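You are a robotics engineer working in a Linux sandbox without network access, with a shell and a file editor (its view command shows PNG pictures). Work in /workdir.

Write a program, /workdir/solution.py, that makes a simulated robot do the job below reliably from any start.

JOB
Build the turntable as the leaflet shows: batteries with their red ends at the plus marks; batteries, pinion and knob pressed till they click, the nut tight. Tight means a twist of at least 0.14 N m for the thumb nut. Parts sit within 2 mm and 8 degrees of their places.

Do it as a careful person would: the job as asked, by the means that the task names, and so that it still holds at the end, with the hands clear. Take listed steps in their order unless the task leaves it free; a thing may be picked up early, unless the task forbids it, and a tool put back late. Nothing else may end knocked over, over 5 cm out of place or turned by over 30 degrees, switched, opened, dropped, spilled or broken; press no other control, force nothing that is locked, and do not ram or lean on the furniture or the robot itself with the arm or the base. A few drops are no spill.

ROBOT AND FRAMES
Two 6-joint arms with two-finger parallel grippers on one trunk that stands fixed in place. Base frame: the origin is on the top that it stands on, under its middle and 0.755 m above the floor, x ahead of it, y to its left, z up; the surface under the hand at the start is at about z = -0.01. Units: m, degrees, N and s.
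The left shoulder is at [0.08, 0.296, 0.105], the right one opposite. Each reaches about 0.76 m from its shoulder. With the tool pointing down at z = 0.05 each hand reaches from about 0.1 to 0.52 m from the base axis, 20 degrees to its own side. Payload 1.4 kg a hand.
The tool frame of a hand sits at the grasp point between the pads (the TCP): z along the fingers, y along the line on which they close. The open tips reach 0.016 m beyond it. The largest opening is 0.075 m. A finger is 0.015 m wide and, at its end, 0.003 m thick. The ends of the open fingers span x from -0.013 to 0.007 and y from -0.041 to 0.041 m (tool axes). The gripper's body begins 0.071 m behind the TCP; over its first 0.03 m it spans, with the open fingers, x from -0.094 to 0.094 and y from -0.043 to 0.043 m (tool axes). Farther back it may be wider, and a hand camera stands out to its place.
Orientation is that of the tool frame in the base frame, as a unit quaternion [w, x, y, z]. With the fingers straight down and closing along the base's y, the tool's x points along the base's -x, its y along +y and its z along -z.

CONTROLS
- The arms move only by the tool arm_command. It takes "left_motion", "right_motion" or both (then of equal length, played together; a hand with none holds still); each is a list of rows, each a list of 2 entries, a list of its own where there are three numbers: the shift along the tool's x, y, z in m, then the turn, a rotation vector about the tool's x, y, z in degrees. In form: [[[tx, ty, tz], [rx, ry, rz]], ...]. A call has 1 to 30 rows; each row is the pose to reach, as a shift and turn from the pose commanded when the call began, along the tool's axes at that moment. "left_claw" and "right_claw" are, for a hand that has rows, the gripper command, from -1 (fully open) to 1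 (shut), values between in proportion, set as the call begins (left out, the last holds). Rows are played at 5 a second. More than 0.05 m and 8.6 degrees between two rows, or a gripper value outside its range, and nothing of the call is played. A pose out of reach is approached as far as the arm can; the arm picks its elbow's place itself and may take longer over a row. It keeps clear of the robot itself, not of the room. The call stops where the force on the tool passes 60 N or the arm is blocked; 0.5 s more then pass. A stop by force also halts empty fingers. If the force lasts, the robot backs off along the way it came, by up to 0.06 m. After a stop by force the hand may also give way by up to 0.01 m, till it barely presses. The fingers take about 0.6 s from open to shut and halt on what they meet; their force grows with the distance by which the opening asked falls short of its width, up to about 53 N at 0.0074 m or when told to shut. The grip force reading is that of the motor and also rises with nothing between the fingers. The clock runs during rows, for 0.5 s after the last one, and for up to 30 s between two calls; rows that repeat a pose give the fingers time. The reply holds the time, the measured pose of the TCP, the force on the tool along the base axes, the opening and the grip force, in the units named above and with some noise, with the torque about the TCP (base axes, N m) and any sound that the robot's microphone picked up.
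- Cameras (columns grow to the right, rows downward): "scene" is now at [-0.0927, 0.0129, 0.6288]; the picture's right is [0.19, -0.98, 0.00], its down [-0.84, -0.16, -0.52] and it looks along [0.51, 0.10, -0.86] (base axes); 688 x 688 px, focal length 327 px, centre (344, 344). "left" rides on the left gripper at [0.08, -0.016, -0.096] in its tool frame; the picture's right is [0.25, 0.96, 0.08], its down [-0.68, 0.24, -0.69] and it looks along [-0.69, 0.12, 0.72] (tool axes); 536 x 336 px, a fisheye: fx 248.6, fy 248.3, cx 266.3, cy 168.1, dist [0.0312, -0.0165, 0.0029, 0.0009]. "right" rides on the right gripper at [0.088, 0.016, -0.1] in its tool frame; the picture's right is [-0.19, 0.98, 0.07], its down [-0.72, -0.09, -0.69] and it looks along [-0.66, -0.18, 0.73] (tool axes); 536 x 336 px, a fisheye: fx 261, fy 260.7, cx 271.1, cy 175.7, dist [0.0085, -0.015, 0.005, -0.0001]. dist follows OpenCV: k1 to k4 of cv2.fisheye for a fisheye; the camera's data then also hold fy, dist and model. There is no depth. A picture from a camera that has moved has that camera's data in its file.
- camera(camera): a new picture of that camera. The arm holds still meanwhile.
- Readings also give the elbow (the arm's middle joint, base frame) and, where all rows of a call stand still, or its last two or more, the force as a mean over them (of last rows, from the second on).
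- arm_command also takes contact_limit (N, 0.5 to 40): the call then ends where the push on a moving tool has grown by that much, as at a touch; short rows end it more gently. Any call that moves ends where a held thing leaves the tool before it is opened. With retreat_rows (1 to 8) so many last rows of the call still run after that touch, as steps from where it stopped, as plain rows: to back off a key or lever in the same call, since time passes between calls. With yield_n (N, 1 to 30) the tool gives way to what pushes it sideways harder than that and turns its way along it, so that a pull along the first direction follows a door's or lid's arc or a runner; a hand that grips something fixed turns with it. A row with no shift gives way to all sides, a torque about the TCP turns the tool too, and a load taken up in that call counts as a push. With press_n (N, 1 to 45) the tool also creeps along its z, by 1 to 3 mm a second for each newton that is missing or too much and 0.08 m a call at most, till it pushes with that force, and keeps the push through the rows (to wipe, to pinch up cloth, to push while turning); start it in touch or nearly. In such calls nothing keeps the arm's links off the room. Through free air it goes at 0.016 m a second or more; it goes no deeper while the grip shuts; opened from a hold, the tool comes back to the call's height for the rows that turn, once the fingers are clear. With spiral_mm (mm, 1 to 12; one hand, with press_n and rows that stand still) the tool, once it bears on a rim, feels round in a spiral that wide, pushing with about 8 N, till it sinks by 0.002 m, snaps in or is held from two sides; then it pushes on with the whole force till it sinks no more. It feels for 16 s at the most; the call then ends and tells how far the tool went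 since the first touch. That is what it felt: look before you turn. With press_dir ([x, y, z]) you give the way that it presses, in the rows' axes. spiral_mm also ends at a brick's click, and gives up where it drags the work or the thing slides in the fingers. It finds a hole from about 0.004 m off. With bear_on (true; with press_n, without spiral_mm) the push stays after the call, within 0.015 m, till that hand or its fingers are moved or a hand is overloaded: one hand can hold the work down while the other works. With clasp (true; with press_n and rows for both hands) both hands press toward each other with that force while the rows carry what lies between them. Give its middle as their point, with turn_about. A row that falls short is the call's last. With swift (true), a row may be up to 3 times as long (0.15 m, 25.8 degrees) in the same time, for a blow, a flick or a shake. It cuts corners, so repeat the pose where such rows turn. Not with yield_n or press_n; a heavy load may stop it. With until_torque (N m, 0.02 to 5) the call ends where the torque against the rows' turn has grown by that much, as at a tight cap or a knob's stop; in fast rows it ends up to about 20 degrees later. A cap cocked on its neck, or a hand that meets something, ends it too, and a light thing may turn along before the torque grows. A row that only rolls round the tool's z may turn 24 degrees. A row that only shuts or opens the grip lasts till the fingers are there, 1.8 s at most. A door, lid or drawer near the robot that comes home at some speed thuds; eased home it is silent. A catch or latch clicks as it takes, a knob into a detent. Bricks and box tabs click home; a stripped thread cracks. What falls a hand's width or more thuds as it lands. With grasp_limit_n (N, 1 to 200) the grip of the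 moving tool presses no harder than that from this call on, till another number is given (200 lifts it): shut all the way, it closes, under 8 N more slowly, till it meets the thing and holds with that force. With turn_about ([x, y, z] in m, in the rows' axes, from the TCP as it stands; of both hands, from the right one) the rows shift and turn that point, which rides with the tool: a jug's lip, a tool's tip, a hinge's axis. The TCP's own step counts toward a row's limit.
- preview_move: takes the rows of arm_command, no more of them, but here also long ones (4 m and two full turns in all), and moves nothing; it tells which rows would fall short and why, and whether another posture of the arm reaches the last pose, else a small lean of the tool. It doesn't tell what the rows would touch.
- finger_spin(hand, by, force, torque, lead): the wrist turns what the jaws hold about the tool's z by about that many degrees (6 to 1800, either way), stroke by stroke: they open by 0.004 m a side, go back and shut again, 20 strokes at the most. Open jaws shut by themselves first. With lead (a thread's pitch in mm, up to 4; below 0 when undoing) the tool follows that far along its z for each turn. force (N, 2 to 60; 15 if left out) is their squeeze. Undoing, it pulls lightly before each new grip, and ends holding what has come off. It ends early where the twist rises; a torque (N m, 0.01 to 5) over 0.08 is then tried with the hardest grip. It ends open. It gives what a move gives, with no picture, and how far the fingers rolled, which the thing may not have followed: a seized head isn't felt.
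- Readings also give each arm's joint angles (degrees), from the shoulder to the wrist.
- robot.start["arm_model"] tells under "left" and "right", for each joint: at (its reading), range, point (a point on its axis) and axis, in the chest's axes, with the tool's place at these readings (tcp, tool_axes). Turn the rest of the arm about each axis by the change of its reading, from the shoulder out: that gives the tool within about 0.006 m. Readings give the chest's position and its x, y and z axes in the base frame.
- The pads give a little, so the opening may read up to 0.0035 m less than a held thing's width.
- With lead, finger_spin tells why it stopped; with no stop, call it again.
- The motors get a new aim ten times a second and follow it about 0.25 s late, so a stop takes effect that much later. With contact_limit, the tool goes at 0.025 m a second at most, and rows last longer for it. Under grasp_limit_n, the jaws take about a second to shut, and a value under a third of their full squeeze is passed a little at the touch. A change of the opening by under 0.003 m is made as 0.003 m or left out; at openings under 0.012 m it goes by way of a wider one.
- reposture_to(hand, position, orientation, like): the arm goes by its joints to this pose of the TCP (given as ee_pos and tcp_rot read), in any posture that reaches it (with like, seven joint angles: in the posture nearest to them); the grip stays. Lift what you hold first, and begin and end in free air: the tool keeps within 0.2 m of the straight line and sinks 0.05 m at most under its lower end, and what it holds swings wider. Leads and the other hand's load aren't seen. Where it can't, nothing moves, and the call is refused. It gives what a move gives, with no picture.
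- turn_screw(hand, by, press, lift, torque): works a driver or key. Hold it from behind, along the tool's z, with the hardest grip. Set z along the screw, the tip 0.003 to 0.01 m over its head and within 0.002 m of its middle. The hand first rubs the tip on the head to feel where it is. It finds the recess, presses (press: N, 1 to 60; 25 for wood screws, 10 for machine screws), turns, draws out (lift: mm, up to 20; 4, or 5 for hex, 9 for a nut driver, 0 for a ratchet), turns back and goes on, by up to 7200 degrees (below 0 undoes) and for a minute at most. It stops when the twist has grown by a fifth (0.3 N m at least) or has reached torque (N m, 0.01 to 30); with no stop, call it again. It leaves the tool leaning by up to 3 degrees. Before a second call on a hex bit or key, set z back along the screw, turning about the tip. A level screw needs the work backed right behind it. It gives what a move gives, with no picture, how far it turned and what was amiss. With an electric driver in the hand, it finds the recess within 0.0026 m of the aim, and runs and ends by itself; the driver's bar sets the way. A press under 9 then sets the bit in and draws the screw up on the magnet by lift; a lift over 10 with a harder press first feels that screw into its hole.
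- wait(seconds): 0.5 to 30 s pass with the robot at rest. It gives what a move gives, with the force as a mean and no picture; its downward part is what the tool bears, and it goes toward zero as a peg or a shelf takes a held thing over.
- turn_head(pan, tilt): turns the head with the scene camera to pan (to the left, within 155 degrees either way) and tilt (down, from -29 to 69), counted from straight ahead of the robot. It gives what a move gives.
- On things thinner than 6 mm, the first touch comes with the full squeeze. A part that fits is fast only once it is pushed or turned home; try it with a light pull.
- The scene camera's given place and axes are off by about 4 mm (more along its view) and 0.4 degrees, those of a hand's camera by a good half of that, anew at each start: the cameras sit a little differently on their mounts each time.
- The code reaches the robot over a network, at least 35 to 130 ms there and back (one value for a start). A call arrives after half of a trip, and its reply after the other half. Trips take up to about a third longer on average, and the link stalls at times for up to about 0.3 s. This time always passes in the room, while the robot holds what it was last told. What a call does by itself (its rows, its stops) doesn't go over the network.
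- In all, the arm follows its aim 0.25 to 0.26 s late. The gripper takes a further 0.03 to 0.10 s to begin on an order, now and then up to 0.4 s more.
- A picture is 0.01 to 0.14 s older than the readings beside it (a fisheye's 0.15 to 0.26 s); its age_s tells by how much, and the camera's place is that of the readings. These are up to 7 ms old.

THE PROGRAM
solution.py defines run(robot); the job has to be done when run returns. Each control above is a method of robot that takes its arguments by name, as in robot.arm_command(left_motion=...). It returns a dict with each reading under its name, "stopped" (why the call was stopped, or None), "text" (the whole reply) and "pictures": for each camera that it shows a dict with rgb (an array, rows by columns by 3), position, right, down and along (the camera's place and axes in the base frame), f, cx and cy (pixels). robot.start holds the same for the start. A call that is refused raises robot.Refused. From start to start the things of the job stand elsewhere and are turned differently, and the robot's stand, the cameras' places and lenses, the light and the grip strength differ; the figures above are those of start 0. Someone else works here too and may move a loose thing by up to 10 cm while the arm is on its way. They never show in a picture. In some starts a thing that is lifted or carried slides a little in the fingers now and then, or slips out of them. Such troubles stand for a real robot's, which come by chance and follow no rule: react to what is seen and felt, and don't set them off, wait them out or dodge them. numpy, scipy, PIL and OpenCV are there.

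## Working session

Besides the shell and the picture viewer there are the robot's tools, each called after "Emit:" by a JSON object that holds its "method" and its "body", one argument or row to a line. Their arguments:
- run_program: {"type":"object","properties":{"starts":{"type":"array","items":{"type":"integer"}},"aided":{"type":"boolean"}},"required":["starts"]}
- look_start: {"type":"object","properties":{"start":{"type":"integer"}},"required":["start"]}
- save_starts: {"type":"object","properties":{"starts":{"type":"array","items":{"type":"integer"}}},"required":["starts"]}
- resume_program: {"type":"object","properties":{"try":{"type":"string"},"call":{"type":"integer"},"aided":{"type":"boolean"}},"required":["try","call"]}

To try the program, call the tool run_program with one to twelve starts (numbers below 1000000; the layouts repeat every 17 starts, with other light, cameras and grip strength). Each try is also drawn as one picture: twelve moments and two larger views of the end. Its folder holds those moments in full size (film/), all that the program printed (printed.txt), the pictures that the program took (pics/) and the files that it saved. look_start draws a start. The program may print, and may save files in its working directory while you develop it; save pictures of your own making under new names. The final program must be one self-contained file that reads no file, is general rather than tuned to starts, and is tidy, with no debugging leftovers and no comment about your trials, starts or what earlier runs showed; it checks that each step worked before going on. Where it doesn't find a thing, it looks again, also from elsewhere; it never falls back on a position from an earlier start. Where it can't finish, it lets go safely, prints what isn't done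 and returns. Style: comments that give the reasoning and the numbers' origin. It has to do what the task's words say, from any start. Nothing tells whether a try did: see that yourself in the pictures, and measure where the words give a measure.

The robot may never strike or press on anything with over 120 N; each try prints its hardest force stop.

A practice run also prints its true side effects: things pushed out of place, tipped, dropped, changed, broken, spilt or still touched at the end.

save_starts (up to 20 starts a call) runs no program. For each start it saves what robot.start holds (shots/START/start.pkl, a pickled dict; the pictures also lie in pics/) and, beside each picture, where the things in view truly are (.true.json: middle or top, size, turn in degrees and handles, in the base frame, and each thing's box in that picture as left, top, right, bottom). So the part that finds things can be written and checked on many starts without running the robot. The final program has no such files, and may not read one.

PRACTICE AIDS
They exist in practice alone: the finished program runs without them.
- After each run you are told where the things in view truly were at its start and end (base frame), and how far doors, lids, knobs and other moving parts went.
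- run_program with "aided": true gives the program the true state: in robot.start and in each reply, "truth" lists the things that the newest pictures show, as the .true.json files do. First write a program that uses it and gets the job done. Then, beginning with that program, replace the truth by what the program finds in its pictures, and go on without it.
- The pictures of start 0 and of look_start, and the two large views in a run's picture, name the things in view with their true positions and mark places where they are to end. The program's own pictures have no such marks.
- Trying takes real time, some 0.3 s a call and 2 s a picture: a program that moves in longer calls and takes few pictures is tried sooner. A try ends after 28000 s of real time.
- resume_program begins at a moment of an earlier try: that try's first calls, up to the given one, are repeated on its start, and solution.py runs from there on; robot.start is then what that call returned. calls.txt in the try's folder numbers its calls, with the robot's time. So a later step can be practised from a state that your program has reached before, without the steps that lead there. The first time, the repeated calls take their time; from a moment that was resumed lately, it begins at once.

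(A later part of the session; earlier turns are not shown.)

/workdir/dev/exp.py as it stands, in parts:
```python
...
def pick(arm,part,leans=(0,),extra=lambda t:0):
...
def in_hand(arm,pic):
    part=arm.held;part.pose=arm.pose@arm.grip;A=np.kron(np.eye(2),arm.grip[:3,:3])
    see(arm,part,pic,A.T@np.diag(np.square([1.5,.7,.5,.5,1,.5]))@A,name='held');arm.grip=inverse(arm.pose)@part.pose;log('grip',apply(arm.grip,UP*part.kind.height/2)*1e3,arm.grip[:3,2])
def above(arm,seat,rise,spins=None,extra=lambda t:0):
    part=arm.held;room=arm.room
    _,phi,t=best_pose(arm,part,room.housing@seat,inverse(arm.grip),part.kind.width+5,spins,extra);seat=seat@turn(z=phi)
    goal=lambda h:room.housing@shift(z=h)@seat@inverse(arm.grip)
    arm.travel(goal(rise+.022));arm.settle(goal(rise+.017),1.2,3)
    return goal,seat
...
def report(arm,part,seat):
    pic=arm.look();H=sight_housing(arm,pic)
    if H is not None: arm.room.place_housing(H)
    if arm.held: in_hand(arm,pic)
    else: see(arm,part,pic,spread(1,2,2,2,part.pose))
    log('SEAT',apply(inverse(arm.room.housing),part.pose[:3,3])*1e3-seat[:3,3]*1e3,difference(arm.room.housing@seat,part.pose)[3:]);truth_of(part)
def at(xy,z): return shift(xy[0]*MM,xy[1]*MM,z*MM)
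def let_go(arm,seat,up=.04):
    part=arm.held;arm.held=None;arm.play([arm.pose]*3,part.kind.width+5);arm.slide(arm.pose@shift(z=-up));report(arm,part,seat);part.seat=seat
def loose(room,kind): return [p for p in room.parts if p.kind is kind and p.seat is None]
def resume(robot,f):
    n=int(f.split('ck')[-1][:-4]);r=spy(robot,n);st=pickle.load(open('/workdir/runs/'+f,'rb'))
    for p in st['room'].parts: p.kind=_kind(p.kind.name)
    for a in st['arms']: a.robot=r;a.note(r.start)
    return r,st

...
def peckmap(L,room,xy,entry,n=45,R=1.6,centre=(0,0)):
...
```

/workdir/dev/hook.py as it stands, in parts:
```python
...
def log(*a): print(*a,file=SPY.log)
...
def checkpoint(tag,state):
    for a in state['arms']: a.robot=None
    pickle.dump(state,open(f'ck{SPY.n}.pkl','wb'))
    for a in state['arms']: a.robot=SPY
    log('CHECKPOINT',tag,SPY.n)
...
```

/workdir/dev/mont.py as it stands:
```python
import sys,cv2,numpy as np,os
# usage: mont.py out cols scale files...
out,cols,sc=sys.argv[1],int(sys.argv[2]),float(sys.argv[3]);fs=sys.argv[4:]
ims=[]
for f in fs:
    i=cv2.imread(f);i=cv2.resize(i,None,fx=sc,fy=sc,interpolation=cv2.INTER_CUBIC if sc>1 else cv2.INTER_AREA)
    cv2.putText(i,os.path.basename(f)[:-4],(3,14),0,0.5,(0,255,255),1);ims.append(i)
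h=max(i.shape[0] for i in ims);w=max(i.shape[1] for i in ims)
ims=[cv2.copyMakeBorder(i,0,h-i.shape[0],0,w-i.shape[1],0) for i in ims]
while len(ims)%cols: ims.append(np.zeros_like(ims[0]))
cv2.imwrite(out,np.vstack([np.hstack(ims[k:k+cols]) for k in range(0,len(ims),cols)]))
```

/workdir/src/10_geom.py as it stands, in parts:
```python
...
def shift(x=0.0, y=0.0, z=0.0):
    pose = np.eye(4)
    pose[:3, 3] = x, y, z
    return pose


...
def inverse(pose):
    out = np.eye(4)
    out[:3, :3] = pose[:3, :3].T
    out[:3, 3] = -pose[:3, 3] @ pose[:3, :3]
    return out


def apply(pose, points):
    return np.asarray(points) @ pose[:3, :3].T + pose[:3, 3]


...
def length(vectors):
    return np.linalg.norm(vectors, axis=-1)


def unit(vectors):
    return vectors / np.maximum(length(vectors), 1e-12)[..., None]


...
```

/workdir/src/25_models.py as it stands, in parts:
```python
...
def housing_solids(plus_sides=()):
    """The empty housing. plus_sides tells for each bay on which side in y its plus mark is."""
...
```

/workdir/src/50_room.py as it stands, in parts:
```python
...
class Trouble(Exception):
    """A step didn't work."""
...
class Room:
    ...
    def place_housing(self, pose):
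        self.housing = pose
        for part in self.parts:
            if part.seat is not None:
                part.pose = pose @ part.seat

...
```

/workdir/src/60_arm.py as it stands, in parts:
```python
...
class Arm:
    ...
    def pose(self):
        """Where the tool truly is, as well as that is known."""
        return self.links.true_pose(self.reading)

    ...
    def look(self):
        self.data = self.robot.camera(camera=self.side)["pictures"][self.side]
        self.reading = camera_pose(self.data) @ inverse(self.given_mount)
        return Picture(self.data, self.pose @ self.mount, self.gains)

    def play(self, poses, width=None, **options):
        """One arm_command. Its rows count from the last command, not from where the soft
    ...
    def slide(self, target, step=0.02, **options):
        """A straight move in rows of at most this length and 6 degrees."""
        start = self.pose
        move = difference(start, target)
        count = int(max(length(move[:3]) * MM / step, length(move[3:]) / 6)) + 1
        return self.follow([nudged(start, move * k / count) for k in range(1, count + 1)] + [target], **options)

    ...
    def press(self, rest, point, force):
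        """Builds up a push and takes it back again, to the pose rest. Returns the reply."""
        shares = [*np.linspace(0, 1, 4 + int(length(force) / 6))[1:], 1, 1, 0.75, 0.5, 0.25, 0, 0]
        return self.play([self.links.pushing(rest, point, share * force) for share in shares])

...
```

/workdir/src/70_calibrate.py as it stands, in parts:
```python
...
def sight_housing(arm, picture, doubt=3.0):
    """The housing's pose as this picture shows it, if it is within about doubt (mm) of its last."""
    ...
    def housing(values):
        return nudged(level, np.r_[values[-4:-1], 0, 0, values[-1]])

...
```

View /workdir/start0/pics/000_scene.png

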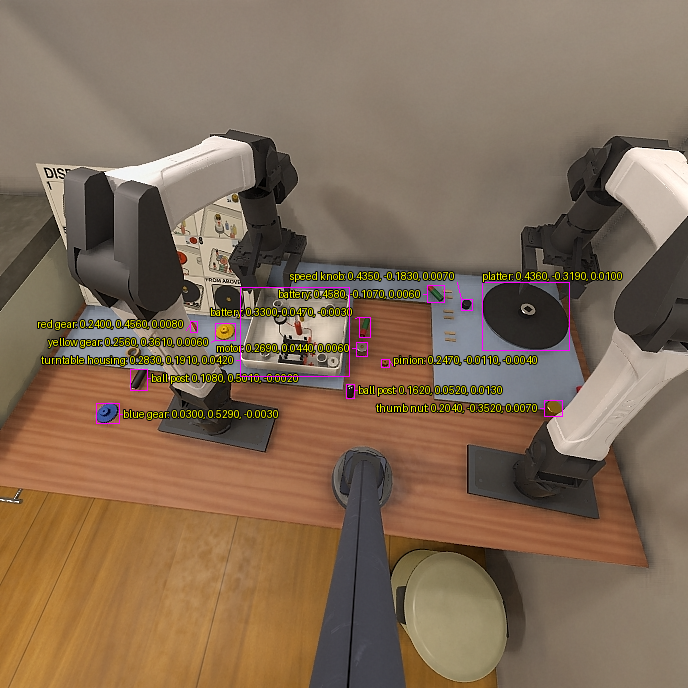

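```bash
cd /workdir; python dev/mont.py /tmp/m.png 3 0.8 runs/015_start15/o0143_see.jpg runs/015_start15/o0153_see.jpg runs/015_start15/o0156_held.jpg runs/015_start15/o0165_held.jpg runs/015_start15/o0171_held.jpg runs/017_start15/o0198_held.jpg; ls runs/015_start15/pics | tail -20
```

```text
182_left.json
182_left.png
185_left.json
185_left.png
195_left.json
195_left.png
201_left.json
201_left.png
204_left.json
204_left.png
206_left.json
206_left.png
208_left.json
208_left.png
210_left.json
210_left.png
213_left.json
213_left.png
216_left.json
216_left.png
```

View /tmp/m.png

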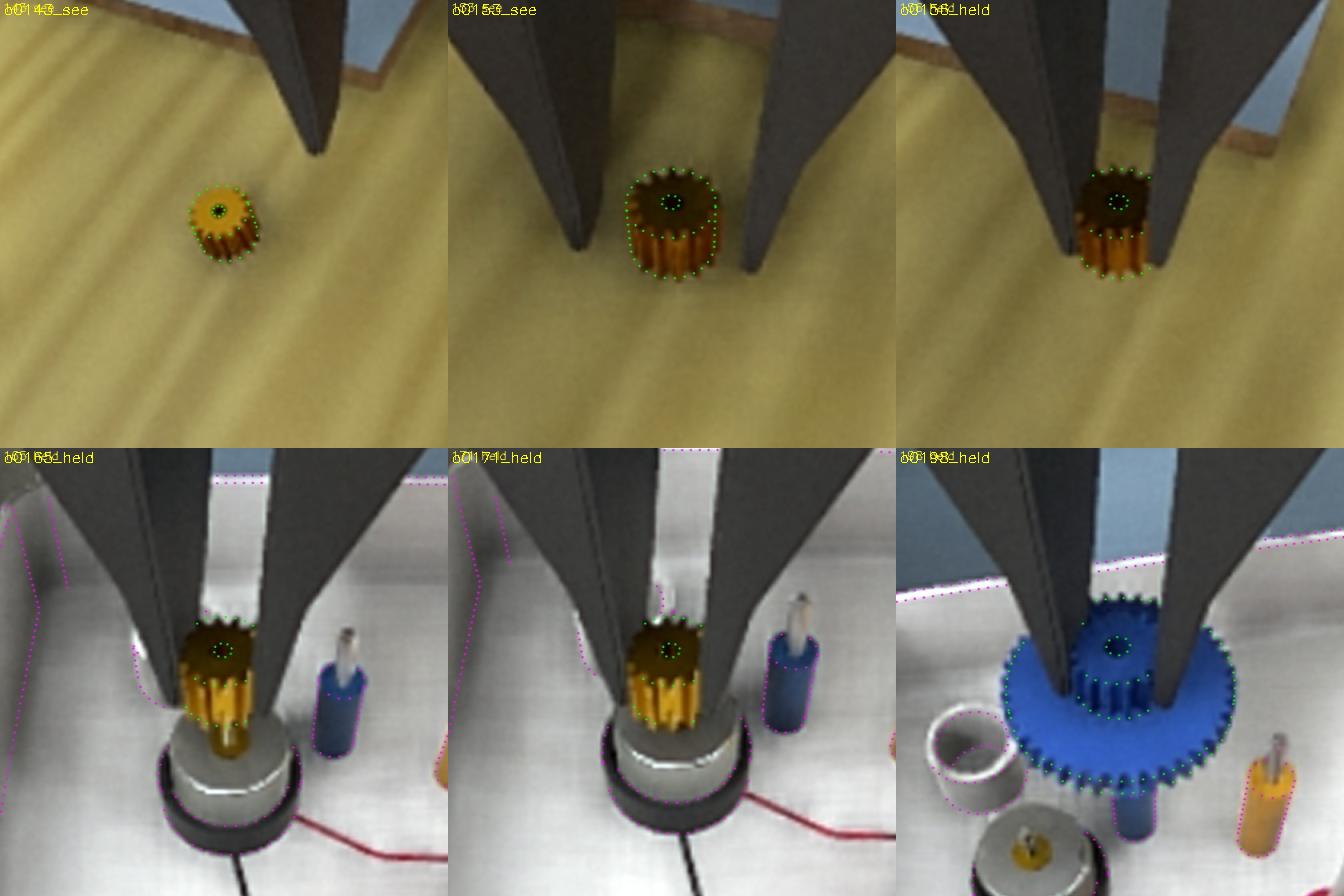

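```bash
cd /workdir; cat > solution.py <<'E'
import sys;sys.path.insert(0,'/workdir/dev')
from lib import *
def run(robot):
    robot,st=resume(robot,'015_start15/ck160.pkl');L,R=st['arms'];room=st['room'];room.solids=housing_solids((-1,)*3)
    for p in room.parts:
        if p.kind is MOTOR: p.seat=at(MOTOR_AT,6)
    peckmap(L,room,MOTOR_AT,38,n=40,R=2.0,centre=(0.7,0))
E
```

```text
(no output)
```

Emit:
{"method": "resume_program", "body": {
  "try": "015_start15",
  "call": 160,
  "aided": true
}}

```text
start 15: the program ran to its end; ended at 394 s after 283 calls; force stops 0; side effects: spin pinion is still touched; picture: runs/018_start15/film.png
truly, at the start (base frame, m): motor middle [0.298, 0.035, 0.01], turned 68.0 degrees; blue gear middle [0.072, 0.583, 0.001], turned -70.0 degrees; yellow gear middle [0.236, 0.394, 0.01], turned 74.0 degrees; red gear middle [0.243, 0.458, 0.012], turned 129.0 degrees; ball post middle [0.182, 0.376, 0.026], turned 33.0 degrees; ball post middle [0.16, 0.412, 0.026], turned 126.0 degrees; ball post middle [0.149, 0.451, 0.026], turned 88.0 degrees; ball post middle [0.221, 0.578, 0.026], turned 123.0 degrees; platter middle [0.421, -0.283, 0.014], turned 73.0 degrees; pinion middle [0.188, -0.034, 0.0], turned -94.0 degrees; battery middle [0.459, 0.073, 0.01], turned -25.0 degrees; battery middle [0.162, 0.053, 0.001], turned -78.0 degrees; battery middle [0.378, 0.009, 0.001], turned -6.0 degrees; thumb nut middle [0.22, -0.346, 0.011], turned -86.0 degrees; speed knob middle [0.251, 0.029, 0.002], turned 50.0 degrees; turntable leaflet middle [0.384, 0.547, 0.136], turned -86.0 degrees
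truly, at the end (base frame, m): motor middle [0.311, 0.272, 0.025], turned 85.0 degrees; blue gear middle [0.072, 0.583, 0.001], turned -70.0 degrees; yellow gear middle [0.236, 0.394, 0.01], turned 74.0 degrees; red gear middle [0.243, 0.458, 0.012], turned 129.0 degrees; ball post middle [0.182, 0.376, 0.026], turned 33.0 degrees; ball post middle [0.16, 0.412, 0.026], turned 126.0 degrees; ball post middle [0.149, 0.451, 0.026], turned 88.0 degrees; ball post middle [0.221, 0.578, 0.026], turned 123.0 degrees; platter middle [0.421, -0.283, 0.014], turned 73.0 degrees; pinion middle [0.31, 0.272, 0.057], turned -25.0 degrees; battery middle [0.459, 0.073, 0.01], turned -25.0 degrees; battery middle [0.23, 0.217, 0.022], turned -88.0 degrees; battery middle [0.256, 0.219, 0.021], turned -87.0 degrees; thumb nut middle [0.22, -0.346, 0.011], turned -86.0 degrees; speed knob middle [0.251, 0.029, 0.002], turned 50.0 degrees; turntable housing middle [0.282, 0.22, 0.046], turned -87.0 degrees
```

```bash
cd /workdir; dev/l 200 | grep "PECK\|^grip\|^held\|heard"
```

```text
held pinion world [0.05 0.06 0.02] [-0.   -0.01  0.  ] 0.43 30
grip [-0.14  0.21 13.45] [-0.   -0.01 -1.  ]
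PECK 0 [0.7 0. ] [0.66 0.14 0.81] [ 1.04 -0.08 -0.58] [ 0.77  0.43 -1.38] vis [ 0.43  0.59 -1.18] 1.9 [0.309, 0.273, 0.047] 1
PECK 1 [0.47 0.21] [0.83 0.25 4.3 ] [ 2.47 -0.26  1.81] [ 0.74 -0.07 -1.18] vis [ 0.53  0.53 -1.19] 3.3 [0.309, 0.273, 0.047] 1
PECK 2 [ 0.74 -0.45] [2.68 0.24 4.  ] [-0.72  0.42 -1.08] [-0.04 -0.52 -1.27] vis [-0.22  0.5  -1.17] 0.8 [0.308, 0.273, 0.047] 1
PECK 3 [1.03 0.43] [-0.1   0.59  1.41] [1.16 0.62 1.01] [ 1.85 -0.03 -0.78] vis [ 1.63  0.72 -0.76] 1.1 [0.31, 0.274, 0.048] 1
PECK 4 [ 0.08 -0.11] [ 1.76 -0.3   4.5 ] [-1.97 -0.01 -1.27] [-1.99  0.2  -1.37] vis [-2.21  1.18 -1.1 ] 0.6 [0.307, 0.274, 0.047] 1
PECK 5 [ 1.3  -0.38] [-0.39  0.11  0.42] [-0.1   0.59  0.61] [ 0.93 -1.66 -0.38] vis [ 0.68 -0.61 -0.29] -0.5 [0.309, 0.272, 0.048] 1
PECK 6 [0.5  0.75] [0.08 0.59 2.91] [1.2  1.41 1.21] [ 0.58  1.24 -1.28] vis [ 0.4   1.27 -1.18] 1.9 [0.309, 0.274, 0.047] 1
PECK 7 [ 0.31 -0.74] [ 1.26 -1.47  3.31] [ 0.68 -0.95  1.22] [ 0.28 -0.73 -1.27] vis [ 0.11 -0.14 -1.23] 2.4 [0.309, 0.273, 0.047] 1
PECK 8 [1.54 0.31] [2.28 0.17 4.4 ] [1.88 0.48 1.11] [ 1.07  0.41 -1.28] vis [ 0.75  0.74 -1.29] 1.8 [0.309, 0.274, 0.047] 1
PECK 9 [-0.18  0.36] [1.57 0.45 4.  ] [-1.18 -0.15 -0.78] [ 0.03  0.27 -0.98] vis [-0.17  0.82 -0.85] -0.1 [0.308, 0.274, 0.048] 1
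PECK 10 [ 1.12 -0.91] [ 2.33 -0.33  4.1 ] [ 2.29 -1.74  0.32] [ 2.01 -1.24 -1.97] vis [ 1.86 -0.54 -2.15] 0.2 [0.31, 0.272, 0.046] 1
PECK 11 [1.01 1.  ] [2.09 0.78 4.79] [1.59 0.59 1.21] [ 1.35  1.89 -1.19] vis [ 1.13  1.51 -1.26] 3.1 [0.31, 0.274, 0.047] 1
PECK 12 [-0.25 -0.55] [-0.04 -0.7   2.21] [-0.32 -0.39  0.82] [-0.86 -0.97 -0.87] vis [-1.01  0.04 -1.13] 1.3 [0.308, 0.273, 0.047] 1
PECK 13 [ 1.81 -0.24] [ 2.8  -0.26  3.  ] [ 3.52 -0.71  0.91] [ 2.03 -0.24 -2.67] vis [ 1.95 -0.36 -2.71] 0.5 [0.311, 0.273, 0.046] 1
PECK 14 [0.02 0.97] [0.68 0.75 4.3 ] [-0.32  1.1   0.71] [-0.2   1.58 -0.68] vis [-0.44  1.31 -0.84] 0.3 [0.308, 0.274, 0.048] 1
PECK 15 [ 0.54 -1.21] [ 1.97 -2.31  4.01] [ 0.29 -1.13 -0.08] [ 0.77 -1.36 -1.27] vis [ 0.52 -0.97 -1.21] 2.2 [0.309, 0.272, 0.047] 1
PECK 16 [1.67 0.82] [3.46 1.09 4.19] [1.7  0.88 0.51] [ 1.2   0.9  -1.28] vis [ 0.81  1.15 -1.31] 2.2 [0.309, 0.274, 0.047] 1
PECK 17 [-0.6   0.05] [-0.14 -0.39  4.7 ] [-1.32  0.36  0.82] [-0.38  0.   -0.68] vis [-0.59  0.54 -0.73] 1.2 [0.308, 0.273, 0.048] 1
PECK 18 [ 1.65 -0.95] [ 2.79 -2.06  3.61] [ 0.2  -0.43 -0.88] [ 0.87 -0.87 -1.37] vis [ 0.78 -0.45 -1.23] 1.3 [0.309, 0.272, 0.047] 1
PECK 19 [0.64 1.38] [1.46 1.01 3.5 ] [1.57 0.7  2.01] [ 0.37  1.05 -1.08] vis [ 0.15  1.18 -1.17] 1.5 [0.309, 0.274, 0.047] 1
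PECK 20 [-0.21 -1.09] [ 0.45 -1.22  4.31] [ 0.47 -1.13  2.01] [ 0.68 -1.26 -1.07] vis [ 0.67 -0.33 -1.29] 0.4 [0.309, 0.273, 0.047] 1
PECK 21 [2.14 0.19] [3.21 0.11 3.8 ] [ 1.11 -0.68  0.22] [ 2.07  0.45 -1.38] vis [ 1.77  0.89 -1.37] -0.1 [0.31, 0.274, 0.047] 1
PECK 22 [-0.52  0.85] [-0.32  0.11  3.71] [0.79 0.64 1.81] [-0.7   1.51 -1.18] vis [-1.09  1.29 -1.14] 2.8 [0.308, 0.274, 0.047] 1
PECK 23 [ 1.03 -1.48] [ 1.45 -1.58  2.61] [ 2.88 -1.97  1.91] [ 1.18 -1.19 -1.87] vis [ 1.36 -0.43 -1.81] 0.5 [0.31, 0.272, 0.047] 1
PECK 24 [1.47 1.34] [2.88 0.23 4.6 ] [-0.94  1.07 -0.88] [-0.27  1.79 -1.28] vis [-0.72  1.6  -1.16] 0.5 [0.308, 0.274, 0.047] 1
PECK 25 [-0.81 -0.48] [ 0.9  -0.65  4.1 ] [-2.3  -1.18  0.82] [-0.43 -1.29 -0.97] vis [-0.62 -0.21 -0.93] 1.7 [0.308, 0.273, 0.048] 1
PECK 26 [ 2.16 -0.67] [ 2.2  -0.73  3.31] [ 4.66 -0.68  1.81] [ 2.09 -0.35 -3.67] vis [ 1.45 -0.42 -3.95] 0.6 [0.31, 0.272, 0.045] 1
PECK 27 [0.06 1.52] [1.44 1.31 4.49] [0.33 1.36 0.61] [-0.26  1.78 -1.38] vis [-0.72  1.55 -1.33] 1.9 [0.308, 0.274, 0.047] 1
PECK 28 [ 0.14 -1.58] [ 2.06 -2.51  3.91] [-0.57 -1.68  0.22] [-0.18 -2.3  -1.17] vis [-0.26 -1.4  -1.1 ] 0.8 [0.308, 0.271, 0.047] 1
PECK 29 [2.21 0.79] [2.3  0.46 2.21] [4.16 0.55 1.51] [ 3.8   0.96 -1.09] vis [ 3.38  0.79 -1.07] 1.7 [0.312, 0.274, 0.047] 1
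PECK 30 [-0.98  0.44] [-2.31  1.62  3.  ] [-0.39  0.41  1.61] [-2.33  0.61 -1.18] vis [-2.52  1.64 -1.26] 0.8 [0.306, 0.274, 0.047] 1
PECK 31 [ 1.65 -1.48] [ 2.46 -2.04  3.51] [ 2.1  -1.53  0.42] [ 0.95 -1.27 -1.17] vis [ 0.77 -1.   -1.22] 2.2 [0.309, 0.272, 0.047] 1
PECK 32 [1.   1.76] [2.89 2.12 3.79] [0.57 1.34 0.21] [ 1.94  1.56 -0.29] vis [ 1.85  1.78 -0.01] 0.2 [0.31, 0.275, 0.048] 1
PECK 33 [-0.73 -1.11] [-1.8  -1.39  3.61] [-0.14 -1.39  2.21] [ 0.69 -1.66 -1.27] vis [ 0.21 -1.22 -1.09] 1.2 [0.309, 0.272, 0.047] 1
PECK 34 [ 2.54 -0.15] [3.27 0.01 3.8 ] [3.81 0.46 0.11] [ 2.34  0.34 -1.38] vis [ 2.18  0.51 -1.48] 0.9 [0.311, 0.273, 0.047] 1
PECK 35 [-0.57  1.37] [1.26 1.72 4.49] [-0.7   1.61 -0.78] [-1.24  0.94 -1.28] vis [-1.34  1.83 -1.19] 2.6 [0.307, 0.275, 0.047] 1
PECK 36 [ 0.71 -1.9 ] [ 2.35 -2.23  4.41] [ 0.49 -2.44 -0.57] [ 1.16 -1.58 -1.07] vis [ 0.78 -1.39 -1.29] 1.7 [0.309, 0.271, 0.047] 1
PECK 37 [1.99 1.43] [2.31 1.26 3.5 ] [3.99 1.75 2.1 ] [ 2.15  1.85 -1.09] vis [ 1.69  2.01 -1.24] 3.2 [0.31, 0.275, 0.047] 1
PECK 38 [-1.24 -0.18] [-0.11 -0.39  4.  ] [-1.   -0.36  0.42] [-1.42 -0.54 -1.27] vis [-1.55  0.5  -1.29] 2.5 [0.307, 0.273, 0.047] 1
PECK 39 [ 2.27 -1.19] [ 4.13 -1.93  4.1 ] [ 1.29 -1.19 -0.58] [ 2.59 -1.07 -1.87] vis [ 2.22 -0.96 -1.99] 0.7 [0.311, 0.272, 0.047] 1
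held pinion world [ 0.23 -0.03  0.03] [ 0.01 -0.07  0.  ] 0.5 30
grip [-0.37  0.2  13.42] [ 0.   -0.01 -1.  ]
```

```bash
cd /workdir; cat >> dev/exp.py <<'E'
def measure(arm,xy,entry):
    room=arm.room;pic=arm.look();H=sight_housing(arm,pic)
    if H is not None: room.place_housing(H)
    in_hand(arm,pic)
    return apply(inverse(room.housing),arm.held.pose[:3,3])*1e3-np.r_[xy,entry],pic
def peck2(arm,xy,entry,n=30,stop=True,deep=5):
    room=arm.room;part=arm.held
    off,pic=measure(arm,xy,entry);log('start',off)
    g=np.stack(np.meshgrid(*[np.arange(-4,4.1,.25)]*2),-1);belief=1/(1+(g**2).sum(-1)/1.)**2
    side=np.cross(UP,unit((arm.pose[:3,3]-arm.links.base)*[1,1,0]))
    move=np.r_[0,0,-deep]-off;aim=np.zeros(2)
    for i in range(n):
        end=shift(*room.housing[:3,:3]@move*MM)@arm.pose
        arm.play([shift(*(h*UP+s*side)*MM)@end for h,s in((10,0),(16,0),(17,4),(14,2),(11,0),(8,0),(5,0),(2.5,0),(0,0),(0,0))])
        rd=(arm.pose[:3,3]-end[:3,3])*1e3;F=arm.force[2]
        off,pic=measure(arm,xy,entry);raw=off.copy()
        t=[t for t in SPY.truth if t['name']==part.kind.name];t=min(t,key=lambda t:length(t['centre']-part.middle))
        if off[2]<-2.5:
            log('PECK IN',i,aim,raw,rd,F,t['centre'],t['tilt'])
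            if stop: return True
            move=np.zeros(3);continue
        ray=unit(part.pose[:3,3]-pic.eye);d=-off[2]/ray[2]*ray
        arm.grip=inverse(arm.pose)@shift(*d*MM)@part.pose;off=off+d@room.housing[:3,:3]
        log('PECK   ',i,aim,off[:2],'raw',raw,rd,F,t['centre'],t['tilt'])
        belief*=1-.7*np.exp(-((g-off[:2])**2).sum(-1)/.5)
        last=aim;aim=g.reshape(-1,2)[cv2.GaussianBlur(belief,(0,0),2).argmax()]
        move=np.r_[aim-last+(1 if i==0 else .6)*(last-off[:2]),0]
E
cat > solution.py <<'E'
import sys;sys.path.insert(0,'/workdir/dev')
from lib import *
def run(robot):
    robot,st=resume(robot,'015_start15/ck160.pkl');L,R=st['arms'];room=st['room'];room.solids=housing_solids((-1,)*3)
    for p in room.parts:
        if p.kind is MOTOR: p.seat=at(MOTOR_AT,7)
    peck2(L,MOTOR_AT,38.9,12,False)
    L.slide(shift(z=.017)@L.pose)
    if peck2(L,MOTOR_AT,38.9):
        checkpoint('in',st);part=L.held;seat=at(MOTOR_AT,30)
        L.slide(shift(z=-.004)@L.pose,.002);report(L,part,seat)
        for f in(5,10,18,28,40):
            L.press(L.pose,L.grip[:3,3],-f*UP);h='heard' in L.reply['text'];report(L,part,seat)
            if h: break
        let_go(L,seat);checkpoint('pinion',st)
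E
```

```text
(no output)
```

Emit:
{"method": "resume_program", "body": {
  "try": "015_start15",
  "call": 160,
  "aided": true
}}

```text
start 15: the program ran to its end; ended at 315 s after 87 calls; force stops 0; side effects: spin pinion is still touched; picture: runs/019_start15/film.png
truly, at the start (base frame, m): motor middle [0.298, 0.035, 0.01], turned 68.0 degrees; blue gear middle [0.072, 0.583, 0.001], turned -70.0 degrees; yellow gear middle [0.236, 0.394, 0.01], turned 74.0 degrees; red gear middle [0.243, 0.458, 0.012], turned 129.0 degrees; ball post middle [0.182, 0.376, 0.026], turned 33.0 degrees; ball post middle [0.16, 0.412, 0.026], turned 126.0 degrees; ball post middle [0.149, 0.451, 0.026], turned 88.0 degrees; ball post middle [0.221, 0.578, 0.026], turned 123.0 degrees; platter middle [0.421, -0.283, 0.014], turned 73.0 degrees; pinion middle [0.188, -0.034, 0.0], turned -94.0 degrees; battery middle [0.459, 0.073, 0.01], turned -25.0 degrees; battery middle [0.162, 0.053, 0.001], turned -78.0 degrees; battery middle [0.378, 0.009, 0.001], turned -6.0 degrees; thumb nut middle [0.22, -0.346, 0.011], turned -86.0 degrees; speed knob middle [0.251, 0.029, 0.002], turned 50.0 degrees; turntable leaflet middle [0.384, 0.547, 0.136], turned -86.0 degrees
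truly, at the end (base frame, m): motor middle [0.311, 0.272, 0.025], turned 84.0 degrees; blue gear middle [0.072, 0.583, 0.001], turned -70.0 degrees; yellow gear middle [0.236, 0.394, 0.01], turned 74.0 degrees; red gear middle [0.243, 0.458, 0.012], turned 129.0 degrees; ball post middle [0.182, 0.376, 0.026], turned 33.0 degrees; ball post middle [0.16, 0.412, 0.026], turned 126.0 degrees; ball post middle [0.149, 0.451, 0.026], turned 88.0 degrees; ball post middle [0.221, 0.578, 0.026], turned 123.0 degrees; platter middle [0.421, -0.283, 0.014], turned 73.0 degrees; pinion middle [0.311, 0.275, 0.048], turned -25.0 degrees; battery middle [0.459, 0.073, 0.01], turned -25.0 degrees; battery middle [0.23, 0.217, 0.022], turned -88.0 degrees; battery middle [0.256, 0.219, 0.021], turned -87.0 degrees; thumb nut middle [0.221, -0.346, 0.011], turned -86.0 degrees; speed knob middle [0.251, 0.029, 0.002], turned 50.0 degrees; turntable housing middle [0.282, 0.22, 0.046], turned -87.0 degrees
```

```bash
cd /workdir; dev/l 200 | grep "PECK\|^start\|heard\|SEAT\|TRUTH\|CHECK"; dev/l 200 | sed -n '/CHECKPOINT in/,$p' | grep '#'
```

```text
start [ 0.1   0.38 18.69]
PECK    0 [0. 0.] [0.11 3.15] raw [ 1.64  3.19 -2.04] [1.51 2.32 2.74] 1.7 [0.31, 0.276, 0.047] 1
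PECK    1 [0. 0.] [0.26 0.19] raw [ 0.53  0.2  -0.36] [ 0.94 -0.09 -0.36] 0.3 [0.311, 0.273, 0.047] 1
PECK    2 [-0.25  0.  ] [-0.42  0.26] raw [ 0.54  0.29 -1.29] [ 0.52  0.01 -1.43] 1.0 [0.311, 0.273, 0.046] 1
PECK    3 [ 0.  -0.5] [-0.22 -0.46] raw [-0.58 -0.47  0.48] [-0.31 -0.21  0.62] 0.3 [0.311, 0.272, 0.046] 1
PECK    4 [ 0.5  -0.25] [ 0.59 -0.8 ] raw [ 0.06 -0.82  0.7 ] [ 0.01 -0.35  0.56] 0.6 [0.311, 0.272, 0.047] 1
PECK    5 [0.25 0.5 ] [1.47 0.26] raw [1.13 0.25 0.46] [ 0.7  -0.36  0.56] -0.1 [0.312, 0.273, 0.047] 1
PECK    6 [0.  0.5] [0.14 1.05] raw [0.09 1.05 0.06] [-0.4   0.74  0.15] 2.6 [0.31, 0.274, 0.047] 1
PECK    7 [-0.5  -0.25] [-1.18  0.13] raw [-1.2   0.13  0.03] [-0.34  0.32 -0.33] 1.2 [0.309, 0.273, 0.047] 1
PECK    8 [0.25 0.  ] [-0.25  0.21] raw [-0.14  0.22 -0.15] [-0.17  0.21 -0.28] 2.8 [0.31, 0.273, 0.047] 1
PECK    9 [-0.25 -0.75] [ 0.83 -2.46] raw [ 0.21 -2.47  0.83] [ 1.02 -1.06  0.9 ] 0.6 [0.31, 0.271, 0.048] 1
PECK    10 [ 0.5  -0.25] [ 1.1  -0.08] raw [ 1.34 -0.07 -0.34] [ 0.28  0.73 -0.36] -0.5 [0.311, 0.273, 0.048] 1
PECK    11 [-0.5 -1. ] [-1.19 -0.92] raw [-0.82 -0.91 -0.5 ] [-0.55  0.06 -0.53] 2.0 [0.309, 0.272, 0.047] 1
start [-3.64 -0.3  10.46]
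PECK    0 [0. 0.] [ 4.47 -0.51] raw [ 3.33 -0.55  1.53] [ 3.54 -0.74  6.5 ] 0.5 [0.313, 0.273, 0.049] 1
PECK    1 [0. 0.] [ 0.02 -0.61] raw [-0.29 -0.62  0.42] [ 0.09 -0.57  0.55] -0.2 [0.309, 0.272, 0.049] 1
PECK    2 [0.   0.25] [-1.33  0.24] raw [-0.65  0.26 -0.91] [-0.66 -0.05 -0.76] -0.3 [0.308, 0.273, 0.048] 1
PECK    3 [0.   0.25] [-0.65  1.26] raw [-0.96  1.25  0.41] [-0.66  0.9   0.17] 0.2 [0.308, 0.274, 0.049] 1
PECK    4 [0.   0.25] [0.52 0.06] raw [ 0.9   0.07 -0.51] [ 1.21 -0.15 -0.52] 0.9 [0.31, 0.273, 0.048] 1
PECK    5 [0.   0.25] [-0.13 -0.41] raw [-0.67 -0.43  0.71] [-0.68 -0.81  0.63] -0.3 [0.309, 0.273, 0.049] 1
PECK    6 [0.  0.5] [0.71 0.91] raw [ 1.13  0.92 -0.57] [ 1.04  0.46 -0.68] 0.4 [0.31, 0.274, 0.048] 1
PECK    7 [-0.25  0.25] [-0.39  1.46] raw [-0.67  1.45  0.37] [-0.61  0.78  0.19] 0.9 [0.308, 0.274, 0.049] 1
PECK    8 [-0.25  0.25] [-0.61 -0.45] raw [-0.7  -0.45  0.12] [-0.23 -0.43 -0.58] 0.4 [0.308, 0.272, 0.048] 1
PECK    9 [0.   0.25] [ 0.92 -0.08] raw [ 0.39 -0.09  0.7 ] [ 0.58 -0.39  1.34] 1.0 [0.309, 0.273, 0.05] 1
PECK    10 [-0.25  0.25] [-0.73  0.37] raw [-0.22  0.39 -0.68] [-0.04  0.29 -0.8 ] 0.6 [0.308, 0.273, 0.049] 1
PECK    11 [0.   0.25] [ 0.93 -0.33] raw [ 0.39 -0.34  0.71] [ 0.59 -0.63  0.96] -0.3 [0.309, 0.273, 0.049] 1
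PECK    12 [0.  0.5] [0.13 0.49] raw [ 0.36  0.5  -0.3 ] [ 0.16  0.2  -0.08] 0.5 [0.308, 0.273, 0.049] 1
PECK    13 [ 0.   -1.25] [-1.85 -0.72] raw [-0.81 -0.69 -1.39] [-0.08  1.24 -2.02] 0.3 [0.308, 0.272, 0.047] 1
PECK    14 [ 0.25 -1.25] [-0.59 -0.89] raw [-0.86 -0.9   0.37] [-0.1  -0.24  1.09] 0.8 [0.309, 0.272, 0.048] 1
PECK    15 [ 0.5  -1.25] [ 0.79 -2.06] raw [ 1.42 -2.04 -0.85] [ 1.06 -0.67 -0.64] 1.8 [0.311, 0.271, 0.047] 1
PECK    16 [ 0.5 -1. ] [ 0.13 -0.91] raw [ 0.04 -0.91  0.12] [-0.37  0.13  0.06] -0.2 [0.31, 0.272, 0.047] 1
PECK    17 [0.  0.5] [1.6  1.21] raw [0.4  1.18 1.61] [0.91 1.11 1.47] 0.4 [0.31, 0.274, 0.049] 1
PECK    18 [-0.25  0.5 ] [-0.02  0.24] raw [ 0.4   0.26 -0.57] [ 0.24 -0.55 -0.42] 1.4 [0.309, 0.273, 0.049] 1
PECK    19 [ 1.25 -1.  ] [-0.13 -1.39] raw [ 0.28 -1.38 -0.55] [-1.07 -0.25 -0.59] 0.7 [0.309, 0.272, 0.048] 1
PECK    20 [ 1.5  -0.75] [ 1.42 -0.63] raw [ 1.36 -0.63  0.07] [0.61 0.63 0.1 ] -0.1 [0.311, 0.272, 0.048] 1
PECK    21 [0.5  1.25] [0.91 1.18] raw [0.73 1.18 0.24] [ 0.5  -0.73  0.08] -0.5 [0.31, 0.274, 0.048] 1
PECK    22 [-1.25  0.75] [-2.18  0.36] raw [-1.55  0.38 -0.84] [-0.23 -0.34 -0.76] -0.1 [0.308, 0.273, 0.047] 1
PECK    23 [-0.75  0.5 ] [-0.01  0.18] raw [-0.63  0.16  0.83] [ 0.72 -0.15  0.7 ] -0.1 [0.309, 0.273, 0.048] 1
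PECK    24 [-1.  -1.5] [-1.28 -1.19] raw [-0.74 -1.18 -0.73] [ 0.12  0.45 -0.73] 0.1 [0.308, 0.272, 0.047] 1
PECK    25 [1.75 0.25] [2.43 0.28] raw [1.77 0.26 0.87] [-0.1  -0.29  0.96] 0.7 [0.311, 0.273, 0.048] 1
PECK    26 [-1.25  1.  ] [-1.81  1.39] raw [-1.4   1.4  -0.55] [-0.43  0.63 -0.32] 1.2 [0.308, 0.274, 0.048] 1
PECK    27 [0.25 1.75] [-0.91  2.42] raw [-0.81  2.42 -0.14] [-0.86  0.37 -0.23] 0.3 [0.309, 0.275, 0.048] 1
PECK    28 [ 1.25 -1.25] [ 1.71 -1.87] raw [ 1.21 -1.88  0.67] [ 0.53 -1.25  0.62] 0.1 [0.311, 0.271, 0.048] 1
PECK    29 [0.25 1.75] [1.21 2.01] raw [ 1.71  2.03 -0.67] [ 1.4   0.13 -0.63] 1.1 [0.311, 0.275, 0.048] 1
```

```bash
cd /workdir; cat > solution.py <<'E'
import sys;sys.path.insert(0,'/workdir/dev')
from lib import *
def run(robot):
    robot,st=resume(robot,'015_start15/ck160.pkl');L,R=st['arms'];room=st['room'];room.solids=housing_solids((-1,)*3)
    for p in room.parts:
        if p.kind is MOTOR: p.seat=at(MOTOR_AT,7)
    off,pic=measure(L,MOTOR_AT,36.8);pt=L.grip[:3,3].copy();H=room.housing.copy()
    c=np.r_[MOTOR_AT[0]+1.8,MOTOR_AT[1]-.6,36.8]
    rel=lambda:apply(inverse(H),apply(L.pose,pt))*1e3-c
    def step(d):
        L.play([shift(*H[:3,:3]@np.array(d)*MM)@L.pose]);log('STEP',np.array(d),rel(),L.force);return rel()
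    for start in((-3,0),(0,3),(3,0),(0,-3)):
        log('STEP start',start)
        for h in(14,10,7,5,3,2): r=step(np.r_[start,h]-rel())
        for i in range(6):
            z=r[2];r=step((0,0,-1.5))
            if z-r[2]<.3 and r[2]<.8: break
        z=r[2];u=-np.array(start)/3
        for i in range(14):
            v=np.array([-u[1],u[0]]);r=step(np.r_[1.2*u-v*(v@r[:2]),0])
            if r[2]<z-.8 or r[:2]@u>3: break
        step((0,0,-2));step((0,0,-2))
E
```

```text
(no output)
```

Emit:
{"method": "resume_program", "body": {
  "try": "015_start15",
  "call": 160,
  "aided": true
}}

```text
start 15: the program ran to its end; ended at 248 s after 74 calls; force stops 0; side effects: spin pinion is still touched; picture: runs/020_start15/film.png
truly, at the start (base frame, m): motor middle [0.298, 0.035, 0.01], turned 68.0 degrees; blue gear middle [0.072, 0.583, 0.001], turned -70.0 degrees; yellow gear middle [0.236, 0.394, 0.01], turned 74.0 degrees; red gear middle [0.243, 0.458, 0.012], turned 129.0 degrees; ball post middle [0.182, 0.376, 0.026], turned 33.0 degrees; ball post middle [0.16, 0.412, 0.026], turned 126.0 degrees; ball post middle [0.149, 0.451, 0.026], turned 88.0 degrees; ball post middle [0.221, 0.578, 0.026], turned 123.0 degrees; platter middle [0.421, -0.283, 0.014], turned 73.0 degrees; pinion middle [0.188, -0.034, 0.0], turned -94.0 degrees; battery middle [0.459, 0.073, 0.01], turned -25.0 degrees; battery middle [0.162, 0.053, 0.001], turned -78.0 degrees; battery middle [0.378, 0.009, 0.001], turned -6.0 degrees; thumb nut middle [0.22, -0.346, 0.011], turned -86.0 degrees; speed knob middle [0.251, 0.029, 0.002], turned 50.0 degrees; turntable leaflet middle [0.384, 0.547, 0.136], turned -86.0 degrees
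truly, at the end (base frame, m): motor middle [0.311, 0.274, 0.026], turned 87.0 degrees; blue gear middle [0.072, 0.583, 0.001], turned -70.0 degrees; yellow gear middle [0.236, 0.394, 0.01], turned 74.0 degrees; red gear middle [0.243, 0.458, 0.012], turned 129.0 degrees; ball post middle [0.182, 0.376, 0.026], turned 33.0 degrees; ball post middle [0.16, 0.412, 0.026], turned 126.0 degrees; ball post middle [0.149, 0.451, 0.026], turned 88.0 degrees; ball post middle [0.221, 0.578, 0.026], turned 123.0 degrees; platter middle [0.421, -0.283, 0.014], turned 73.0 degrees; pinion middle [0.31, 0.275, 0.04], turned -26.0 degrees; battery middle [0.459, 0.073, 0.01], turned -25.0 degrees; battery middle [0.23, 0.217, 0.022], turned -88.0 degrees; battery middle [0.256, 0.219, 0.021], turned -87.0 degrees; thumb nut middle [0.221, -0.346, 0.011], turned -86.0 degrees; speed knob middle [0.251, 0.029, 0.002], turned 50.0 degrees; turntable housing middle [0.282, 0.22, 0.046], turned -87.0 degrees
```

```bash
cd /workdir; dev/l 200 | grep "STEP\|heard"
```

```text
STEP start (-3, 0)
STEP [-1.3  -0.98 -6.79] [-1.41  1.19 16.47] [ 2.5 -0.5  0.9]
STEP [-1.59 -1.19 -6.47] [-3.52 -0.   10.3 ] [0.1 0.7 0.6]
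STEP [ 0.52  0.   -3.3 ] [-3.72  0.19  6.41] [ 0.3 -0.6  0.8]
STEP [ 0.72 -0.19 -1.41] [-2.34  0.11  4.52] [ 0.5 -1.   0.5]
STEP [-0.66 -0.11 -1.52] [-3.28  0.06  2.73] [0.4 0.9 0.7]
STEP [ 0.28 -0.06 -0.73] [-2.67  0.22  2.03] [-0.9  0.2 -0.7]
STEP [ 0.   0.  -1.5] [-2.24  0.2   1.93] [ 0.3 -0.5 -0.2]
STEP [ 0.   0.  -1.5] [-1.74  0.26  0.04] [0.3 0.2 1. ]
STEP [ 0.   0.  -1.5] [-1.61  0.45 -0.06] [2.7 0.4 1.3]
STEP [ 1.2  -0.45  0.  ] [-1.67 -0.14 -0.16] [-1.   0.4  2.4]
STEP [1.2  0.14 0.  ] [-1.63 -0.24 -0.16] [-1.8  0.8  1.9]
STEP [1.2  0.24 0.  ] [-1.34  0.54 -0.16] [-1.3 -0.8  1.3]
STEP [ 1.2  -0.54  0.  ] [-1.34  0.54 -0.26] [-1.1  0.3  1.8]
STEP [ 1.2  -0.54  0.  ] [-0.53 -0.   -0.16] [-2.1 -0.5  2.1]
STEP [1.2 0.  0. ] [-0.46  0.5  -0.16] [-1.3  0.   2.7]
STEP [ 1.2 -0.5  0. ] [-0.4   0.2  -0.16] [-2.   1.2  1.8]
STEP [ 1.2 -0.2  0. ] [-0.19  0.19 -0.16] [-4.3  0.2  2.9]
STEP [ 1.2  -0.19  0.  ] [ 3.02 -1.2  -2.15] [-2.   0.4  1.5]
STEP [ 0  0 -2] [ 4.74 -1.21 -3.45] [-1.6  0.1  0.8]
STEP [ 0  0 -2] [ 3.84 -0.66 -5.34] [-1.6 -0.1  0. ]
STEP start (0, 3)
STEP [-3.84  3.66 19.34] [1.66 0.9  8.3 ] [ 0.4 -0.3 -1.5]
STEP [-1.66  2.1   1.7 ] [ 1.98  3.67 10.08] [ 0.5 -0.2 -1.9]
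STEP [-1.98 -0.67 -3.08] [2.12 3.46 9.29] [1.3 0.4 0.3]
STEP [-2.12 -0.46 -4.29] [-2.18  3.54  5.7 ] [1.7 0.1 0.3]
STEP [ 2.18 -0.54 -2.7 ] [0.54 3.23 4.21] [0.  0.5 0.6]
STEP [-0.54 -0.23 -2.21] [1.11 2.89 1.42] [ 0.1 -0.7  0. ]
STEP [ 0.   0.  -1.5] [1.4  2.87 0.02] [0.3 0.5 0.2]
STEP [ 0.   0.  -1.5] [ 1.39  2.77 -0.08] [ 0.6 -0.9  1.9]
STEP [-1.39 -1.2   0.  ] [1.21 1.98 0.13] [2.4 1.1 1.6]
STEP [-1.21 -1.2   0.  ] [0.74 0.81 0.03] [0.9 0.2 0.5]
STEP [-0.74 -1.2   0.  ] [ 0.38 -0.26  0.03] [1.7 0.3 1.3]
STEP [-0.38 -1.2   0.  ] [ 0.43 -1.36  0.14] [1.6 0.3 0. ]
STEP [-0.43 -1.2   0.  ] [-1.01 -1.48 -0.36] [0.4 0.5 0. ]
STEP [ 1.01 -1.2   0.  ] [-1.82 -2.93 -1.65] [0.8 0.8 0.5]
STEP [ 0  0 -2] [-1.62 -3.34 -2.24] [-0.4 -0.1 -0.2]
STEP [ 0  0 -2] [-1.33 -3.96 -3.93] [0.5 0.4 1. ]
STEP start (3, 0)
STEP [ 4.33  3.96 17.93] [ 1.75 -1.65 11.1 ] [-2.2  0.5 -1.3]
STEP [ 1.25  1.65 -1.1 ] [ 2.15 -0.38 10.59] [-1.6 -0.5 -0.1]
STEP [ 0.85  0.38 -3.59] [ 3.85 -0.29  8.4 ] [0.1 0.2 0.5]
STEP [-0.85  0.29 -3.4 ] [4.96 1.03 5.  ] [-0.8 -1.   0.4]
STEP [-1.96 -1.03 -2.  ] [1.92 0.3  2.22] [0.8 0.  0.6]
STEP [ 1.08 -0.3  -0.22] [1.78 0.21 2.12] [-0.5 -0.3  0. ]
STEP [ 0.   0.  -1.5] [2.64 0.16 1.82] [-0.1  0.6 -0.5]
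STEP [ 0.   0.  -1.5] [3.7  0.69 0.92] [-0.6 -1.   1.4]
STEP [ 0.   0.  -1.5] [ 3.33 -0.39  0.13] [-0.6  0.8  1.5]
STEP [ 0.   0.  -1.5] [ 3.54 -0.7   0.03] [0.8 1.2 2.9]
STEP [-1.2  0.7  0. ] [ 3.57 -0.2   0.03] [0.5 0.1 2.4]
STEP [-1.2  0.2  0. ] [3.34 0.01 0.13] [0.8 0.4 2.6]
STEP [-1.2  -0.01  0.  ] [3.11 0.22 0.13] [ 2.2 -0.3  3.4]
STEP [-1.2  -0.22  0.  ] [ 2.96 -0.22  0.13] [ 1.2 -0.8  4.1]
STEP [-1.2   0.22  0.  ] [1.37 0.37 0.13] [3.3 0.3 3.2]
STEP [-1.2  -0.37  0.  ] [-1.68  0.68 -1.36] [ 2.5 -0.2  0.5]
STEP [ 0  0 -2] [-2.52  0.63 -3.55] [-0.2  0.6  0. ]
STEP [ 0  0 -2] [-2.16  0.7  -5.84] [-0.1 -0.9  0.2]
STEP start (0, -3)
STEP [ 2.16 -3.7  19.84] [-2.26 -1.96 10.71] [ 0.6  0.4 -1. ]
STEP [ 2.26 -1.04 -0.71] [ 0.64 -3.02 11.9 ] [-1.2  0.5 -0.6]
STEP [-0.64  0.02 -4.9 ] [ 1.04 -3.16  9.11] [0.7 0.2 1.3]
STEP [-1.04  0.16 -4.11] [-1.76 -3.61  4.43] [-0.5  0.4  0.7]
STEP [ 1.76  0.61 -1.43] [-0.32 -2.8   2.53] [-3.6  0.1 -1.4]
STEP [ 0.32 -0.2  -0.53] [-0.29 -3.4   1.94] [-0.4 -0.3  0.5]
STEP [ 0.   0.  -1.5] [ 0.44 -3.75  0.74] [ 0.4 -0.4 -0.1]
STEP [ 0.   0.  -1.5] [ 0.04 -3.72  0.05] [0.4 0.1 0.6]
STEP [ 0.   0.  -1.5] [ 0.15 -3.63 -0.05] [0.3 0.3 3.4]
STEP [-0.15  1.2   0.  ] [ 0.39 -2.85  0.04] [1.9 0.3 2.8]
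STEP [-0.39  1.2   0.  ] [ 0.61 -2.56 -0.06] [ 0.8 -1.2  3.4]
STEP [-0.61  1.2   0.  ] [ 0.55 -2.36  0.04] [ 1.1 -1.8  2.4]
STEP [-0.55  1.2   0.  ] [ 0.41 -1.58  0.14] [ 2.1 -1.7  3.8]
STEP [-0.41  1.2   0.  ] [ 0.06 -1.07  0.14] [ 1.8 -1.8  4.1]
STEP [-0.06  1.2   0.  ] [ 0.16 -1.02 -0.06] [ 1.5 -1.5  4.5]
STEP [-0.16  1.2   0.  ] [ 0.06  0.88 -0.46] [ 1.7 -0.2  2.3]
STEP [-0.06  1.2   0.  ] [-1.16  3.57 -3.26] [ 0.8 -0.4  1.6]
STEP [ 0  0 -2] [-1.05  3.36 -4.75] [-0.1  0.3 -0.1]
STEP [ 0  0 -2] [-0.25  3.06 -6.94] [0.7 0.3 1. ]
```

```bash
cd /workdir
cat >> dev/exp.py <<'E'
def peck3(arm,xy,entry,n=25,deep=4.5):
    room=arm.room;part=arm.held
    off,pic=measure(arm,xy,entry);log('start',off)
    g=np.stack(np.meshgrid(*[np.arange(-4,4.1,.25)]*2),-1);belief=1/(1+(g**2).sum(-1)/1.)**2
    side=np.cross(UP,unit((arm.pose[:3,3]-arm.links.base)*[1,1,0]))
    def stroke(move):
        end=shift(*room.housing[:3,:3]@move*MM)@arm.pose
        arm.play([shift(*(h*UP+s*side)*MM)@end for h,s in((10,0),(16,0),(17,4),(14,2),(11,0),(8,0),(5,0),(2.5,0),(0,0),(0,0))])
    rel=lambda:apply(inverse(room.housing),part.pose[:3,3])*1e3-np.r_[xy,entry]
    stroke([0,0,4]-off);off,pic=measure(arm,xy,entry);log('PECK hover',off)
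    move=[0,0,-2]-off;aim=np.zeros(2)
    for i in range(n):
        stroke(move);lag=0;zs=[rel()[2]];land=rel()
        while lag<1.7 and zs[-1]>-deep:
            arm.play([shift(z=-.0025)@arm.pose]*2);zs.append(rel()[2]);lag+=2.5+zs[-1]-zs[-2]
        F=arm.force[2];off,pic=measure(arm,xy,entry);raw=off.copy()
        t=[t for t in SPY.truth if t['name']==part.kind.name];t=min(t,key=lambda t:length(t['centre']-part.middle))
        if off[2]<-deep+1:
            log('PECK IN',i,aim,land,raw,np.array(zs),F,t['centre'],t['tilt']);return True
        ray=unit(part.pose[:3,3]-pic.eye);d=-off[2]/ray[2]*ray
        arm.grip=inverse(arm.pose)@shift(*d*MM)@part.pose;off=off+d@room.housing[:3,:3]
        log('PECK   ',i,aim,off[:2],'raw',raw,np.array(zs),F,t['centre'],t['tilt'])
        belief*=1-.7*np.exp(-((g-off[:2])**2).sum(-1)/.5)
        last=aim;aim=g.reshape(-1,2)[cv2.GaussianBlur(belief,(0,0),2).argmax()]
        move=np.r_[aim-last+(1 if i==0 else .6)*(last-off[:2]),lag]
def put(L,st,part,xy,z,entry,forces=(),spins=None,tag='',release=True):
    if not L.held: pick(L,part)
    seat=at(xy,z);above(L,seat,(entry-z)*MM,spins);checkpoint('above '+tag,st)
    if not peck3(L,xy,entry): raise Trouble(tag)
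    checkpoint('in '+tag,st);room=L.room
    rel=lambda:apply(inverse(room.housing),part.pose[:3,3])*1e3-np.r_[xy,z]
    lag=0
    while lag<3:
        r=rel();L.play([shift(*room.housing[:3,:3]@np.r_[-.5*r[:2],-3]*MM)@L.pose]*2);lag=max(0,lag+3+rel()[2]-r[2]);log('SINK',rel(),lag,L.force)
    L.play([shift(z=lag*MM)@L.pose]*2);report(L,part,seat)
    for f in forces:
        L.press(L.pose,L.grip[:3,3],-f*UP);h='heard' in L.reply['text'];log('PRESS',f,h);report(L,part,seat)
        if h: break
    if release: let_go(L,seat,.05)
    checkpoint('done '+tag,st)
E
cat > solution.py <<'E'
import sys;sys.path.insert(0,'/workdir/dev')
from lib import *
def run(robot):
    robot,st=resume(robot,'015_start15/ck160.pkl');L,R=st['arms'];room=st['room'];room.solids=housing_solids((-1,)*3)
    for p in room.parts:
        if p.kind is MOTOR: p.seat=at(MOTOR_AT,7)
    put(L,st,L.held,MOTOR_AT,30,38.9,(5,10,18,28,40),tag='pinion')
    put(L,st,loose(room,BLUE_GEAR)[0],BLUE_AT,30.3,45.6,tag='blue')
    put(L,st,loose(room,YELLOW_GEAR)[0],YELLOW_AT,37,52.5,tag='yellow')
    put(L,st,loose(room,RED_GEAR)[0],(0,0),46.4,87,tag='red')
    for xy in SOCKETS: put(L,st,loose(room,POST)[0],xy,7,23.2,tag='post')
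E
cat > dev/lp <<'E'
#!/bin/bash
/workdir/dev/l ${1:-200} | grep "PECK\|heard\|SEAT\|TRUTH\|CHECK\|PRESS\|SINK\|^pose cost" | sed 's/ (\[0.*//'
E
chmod +x dev/lp
```

```text
(no output)
```

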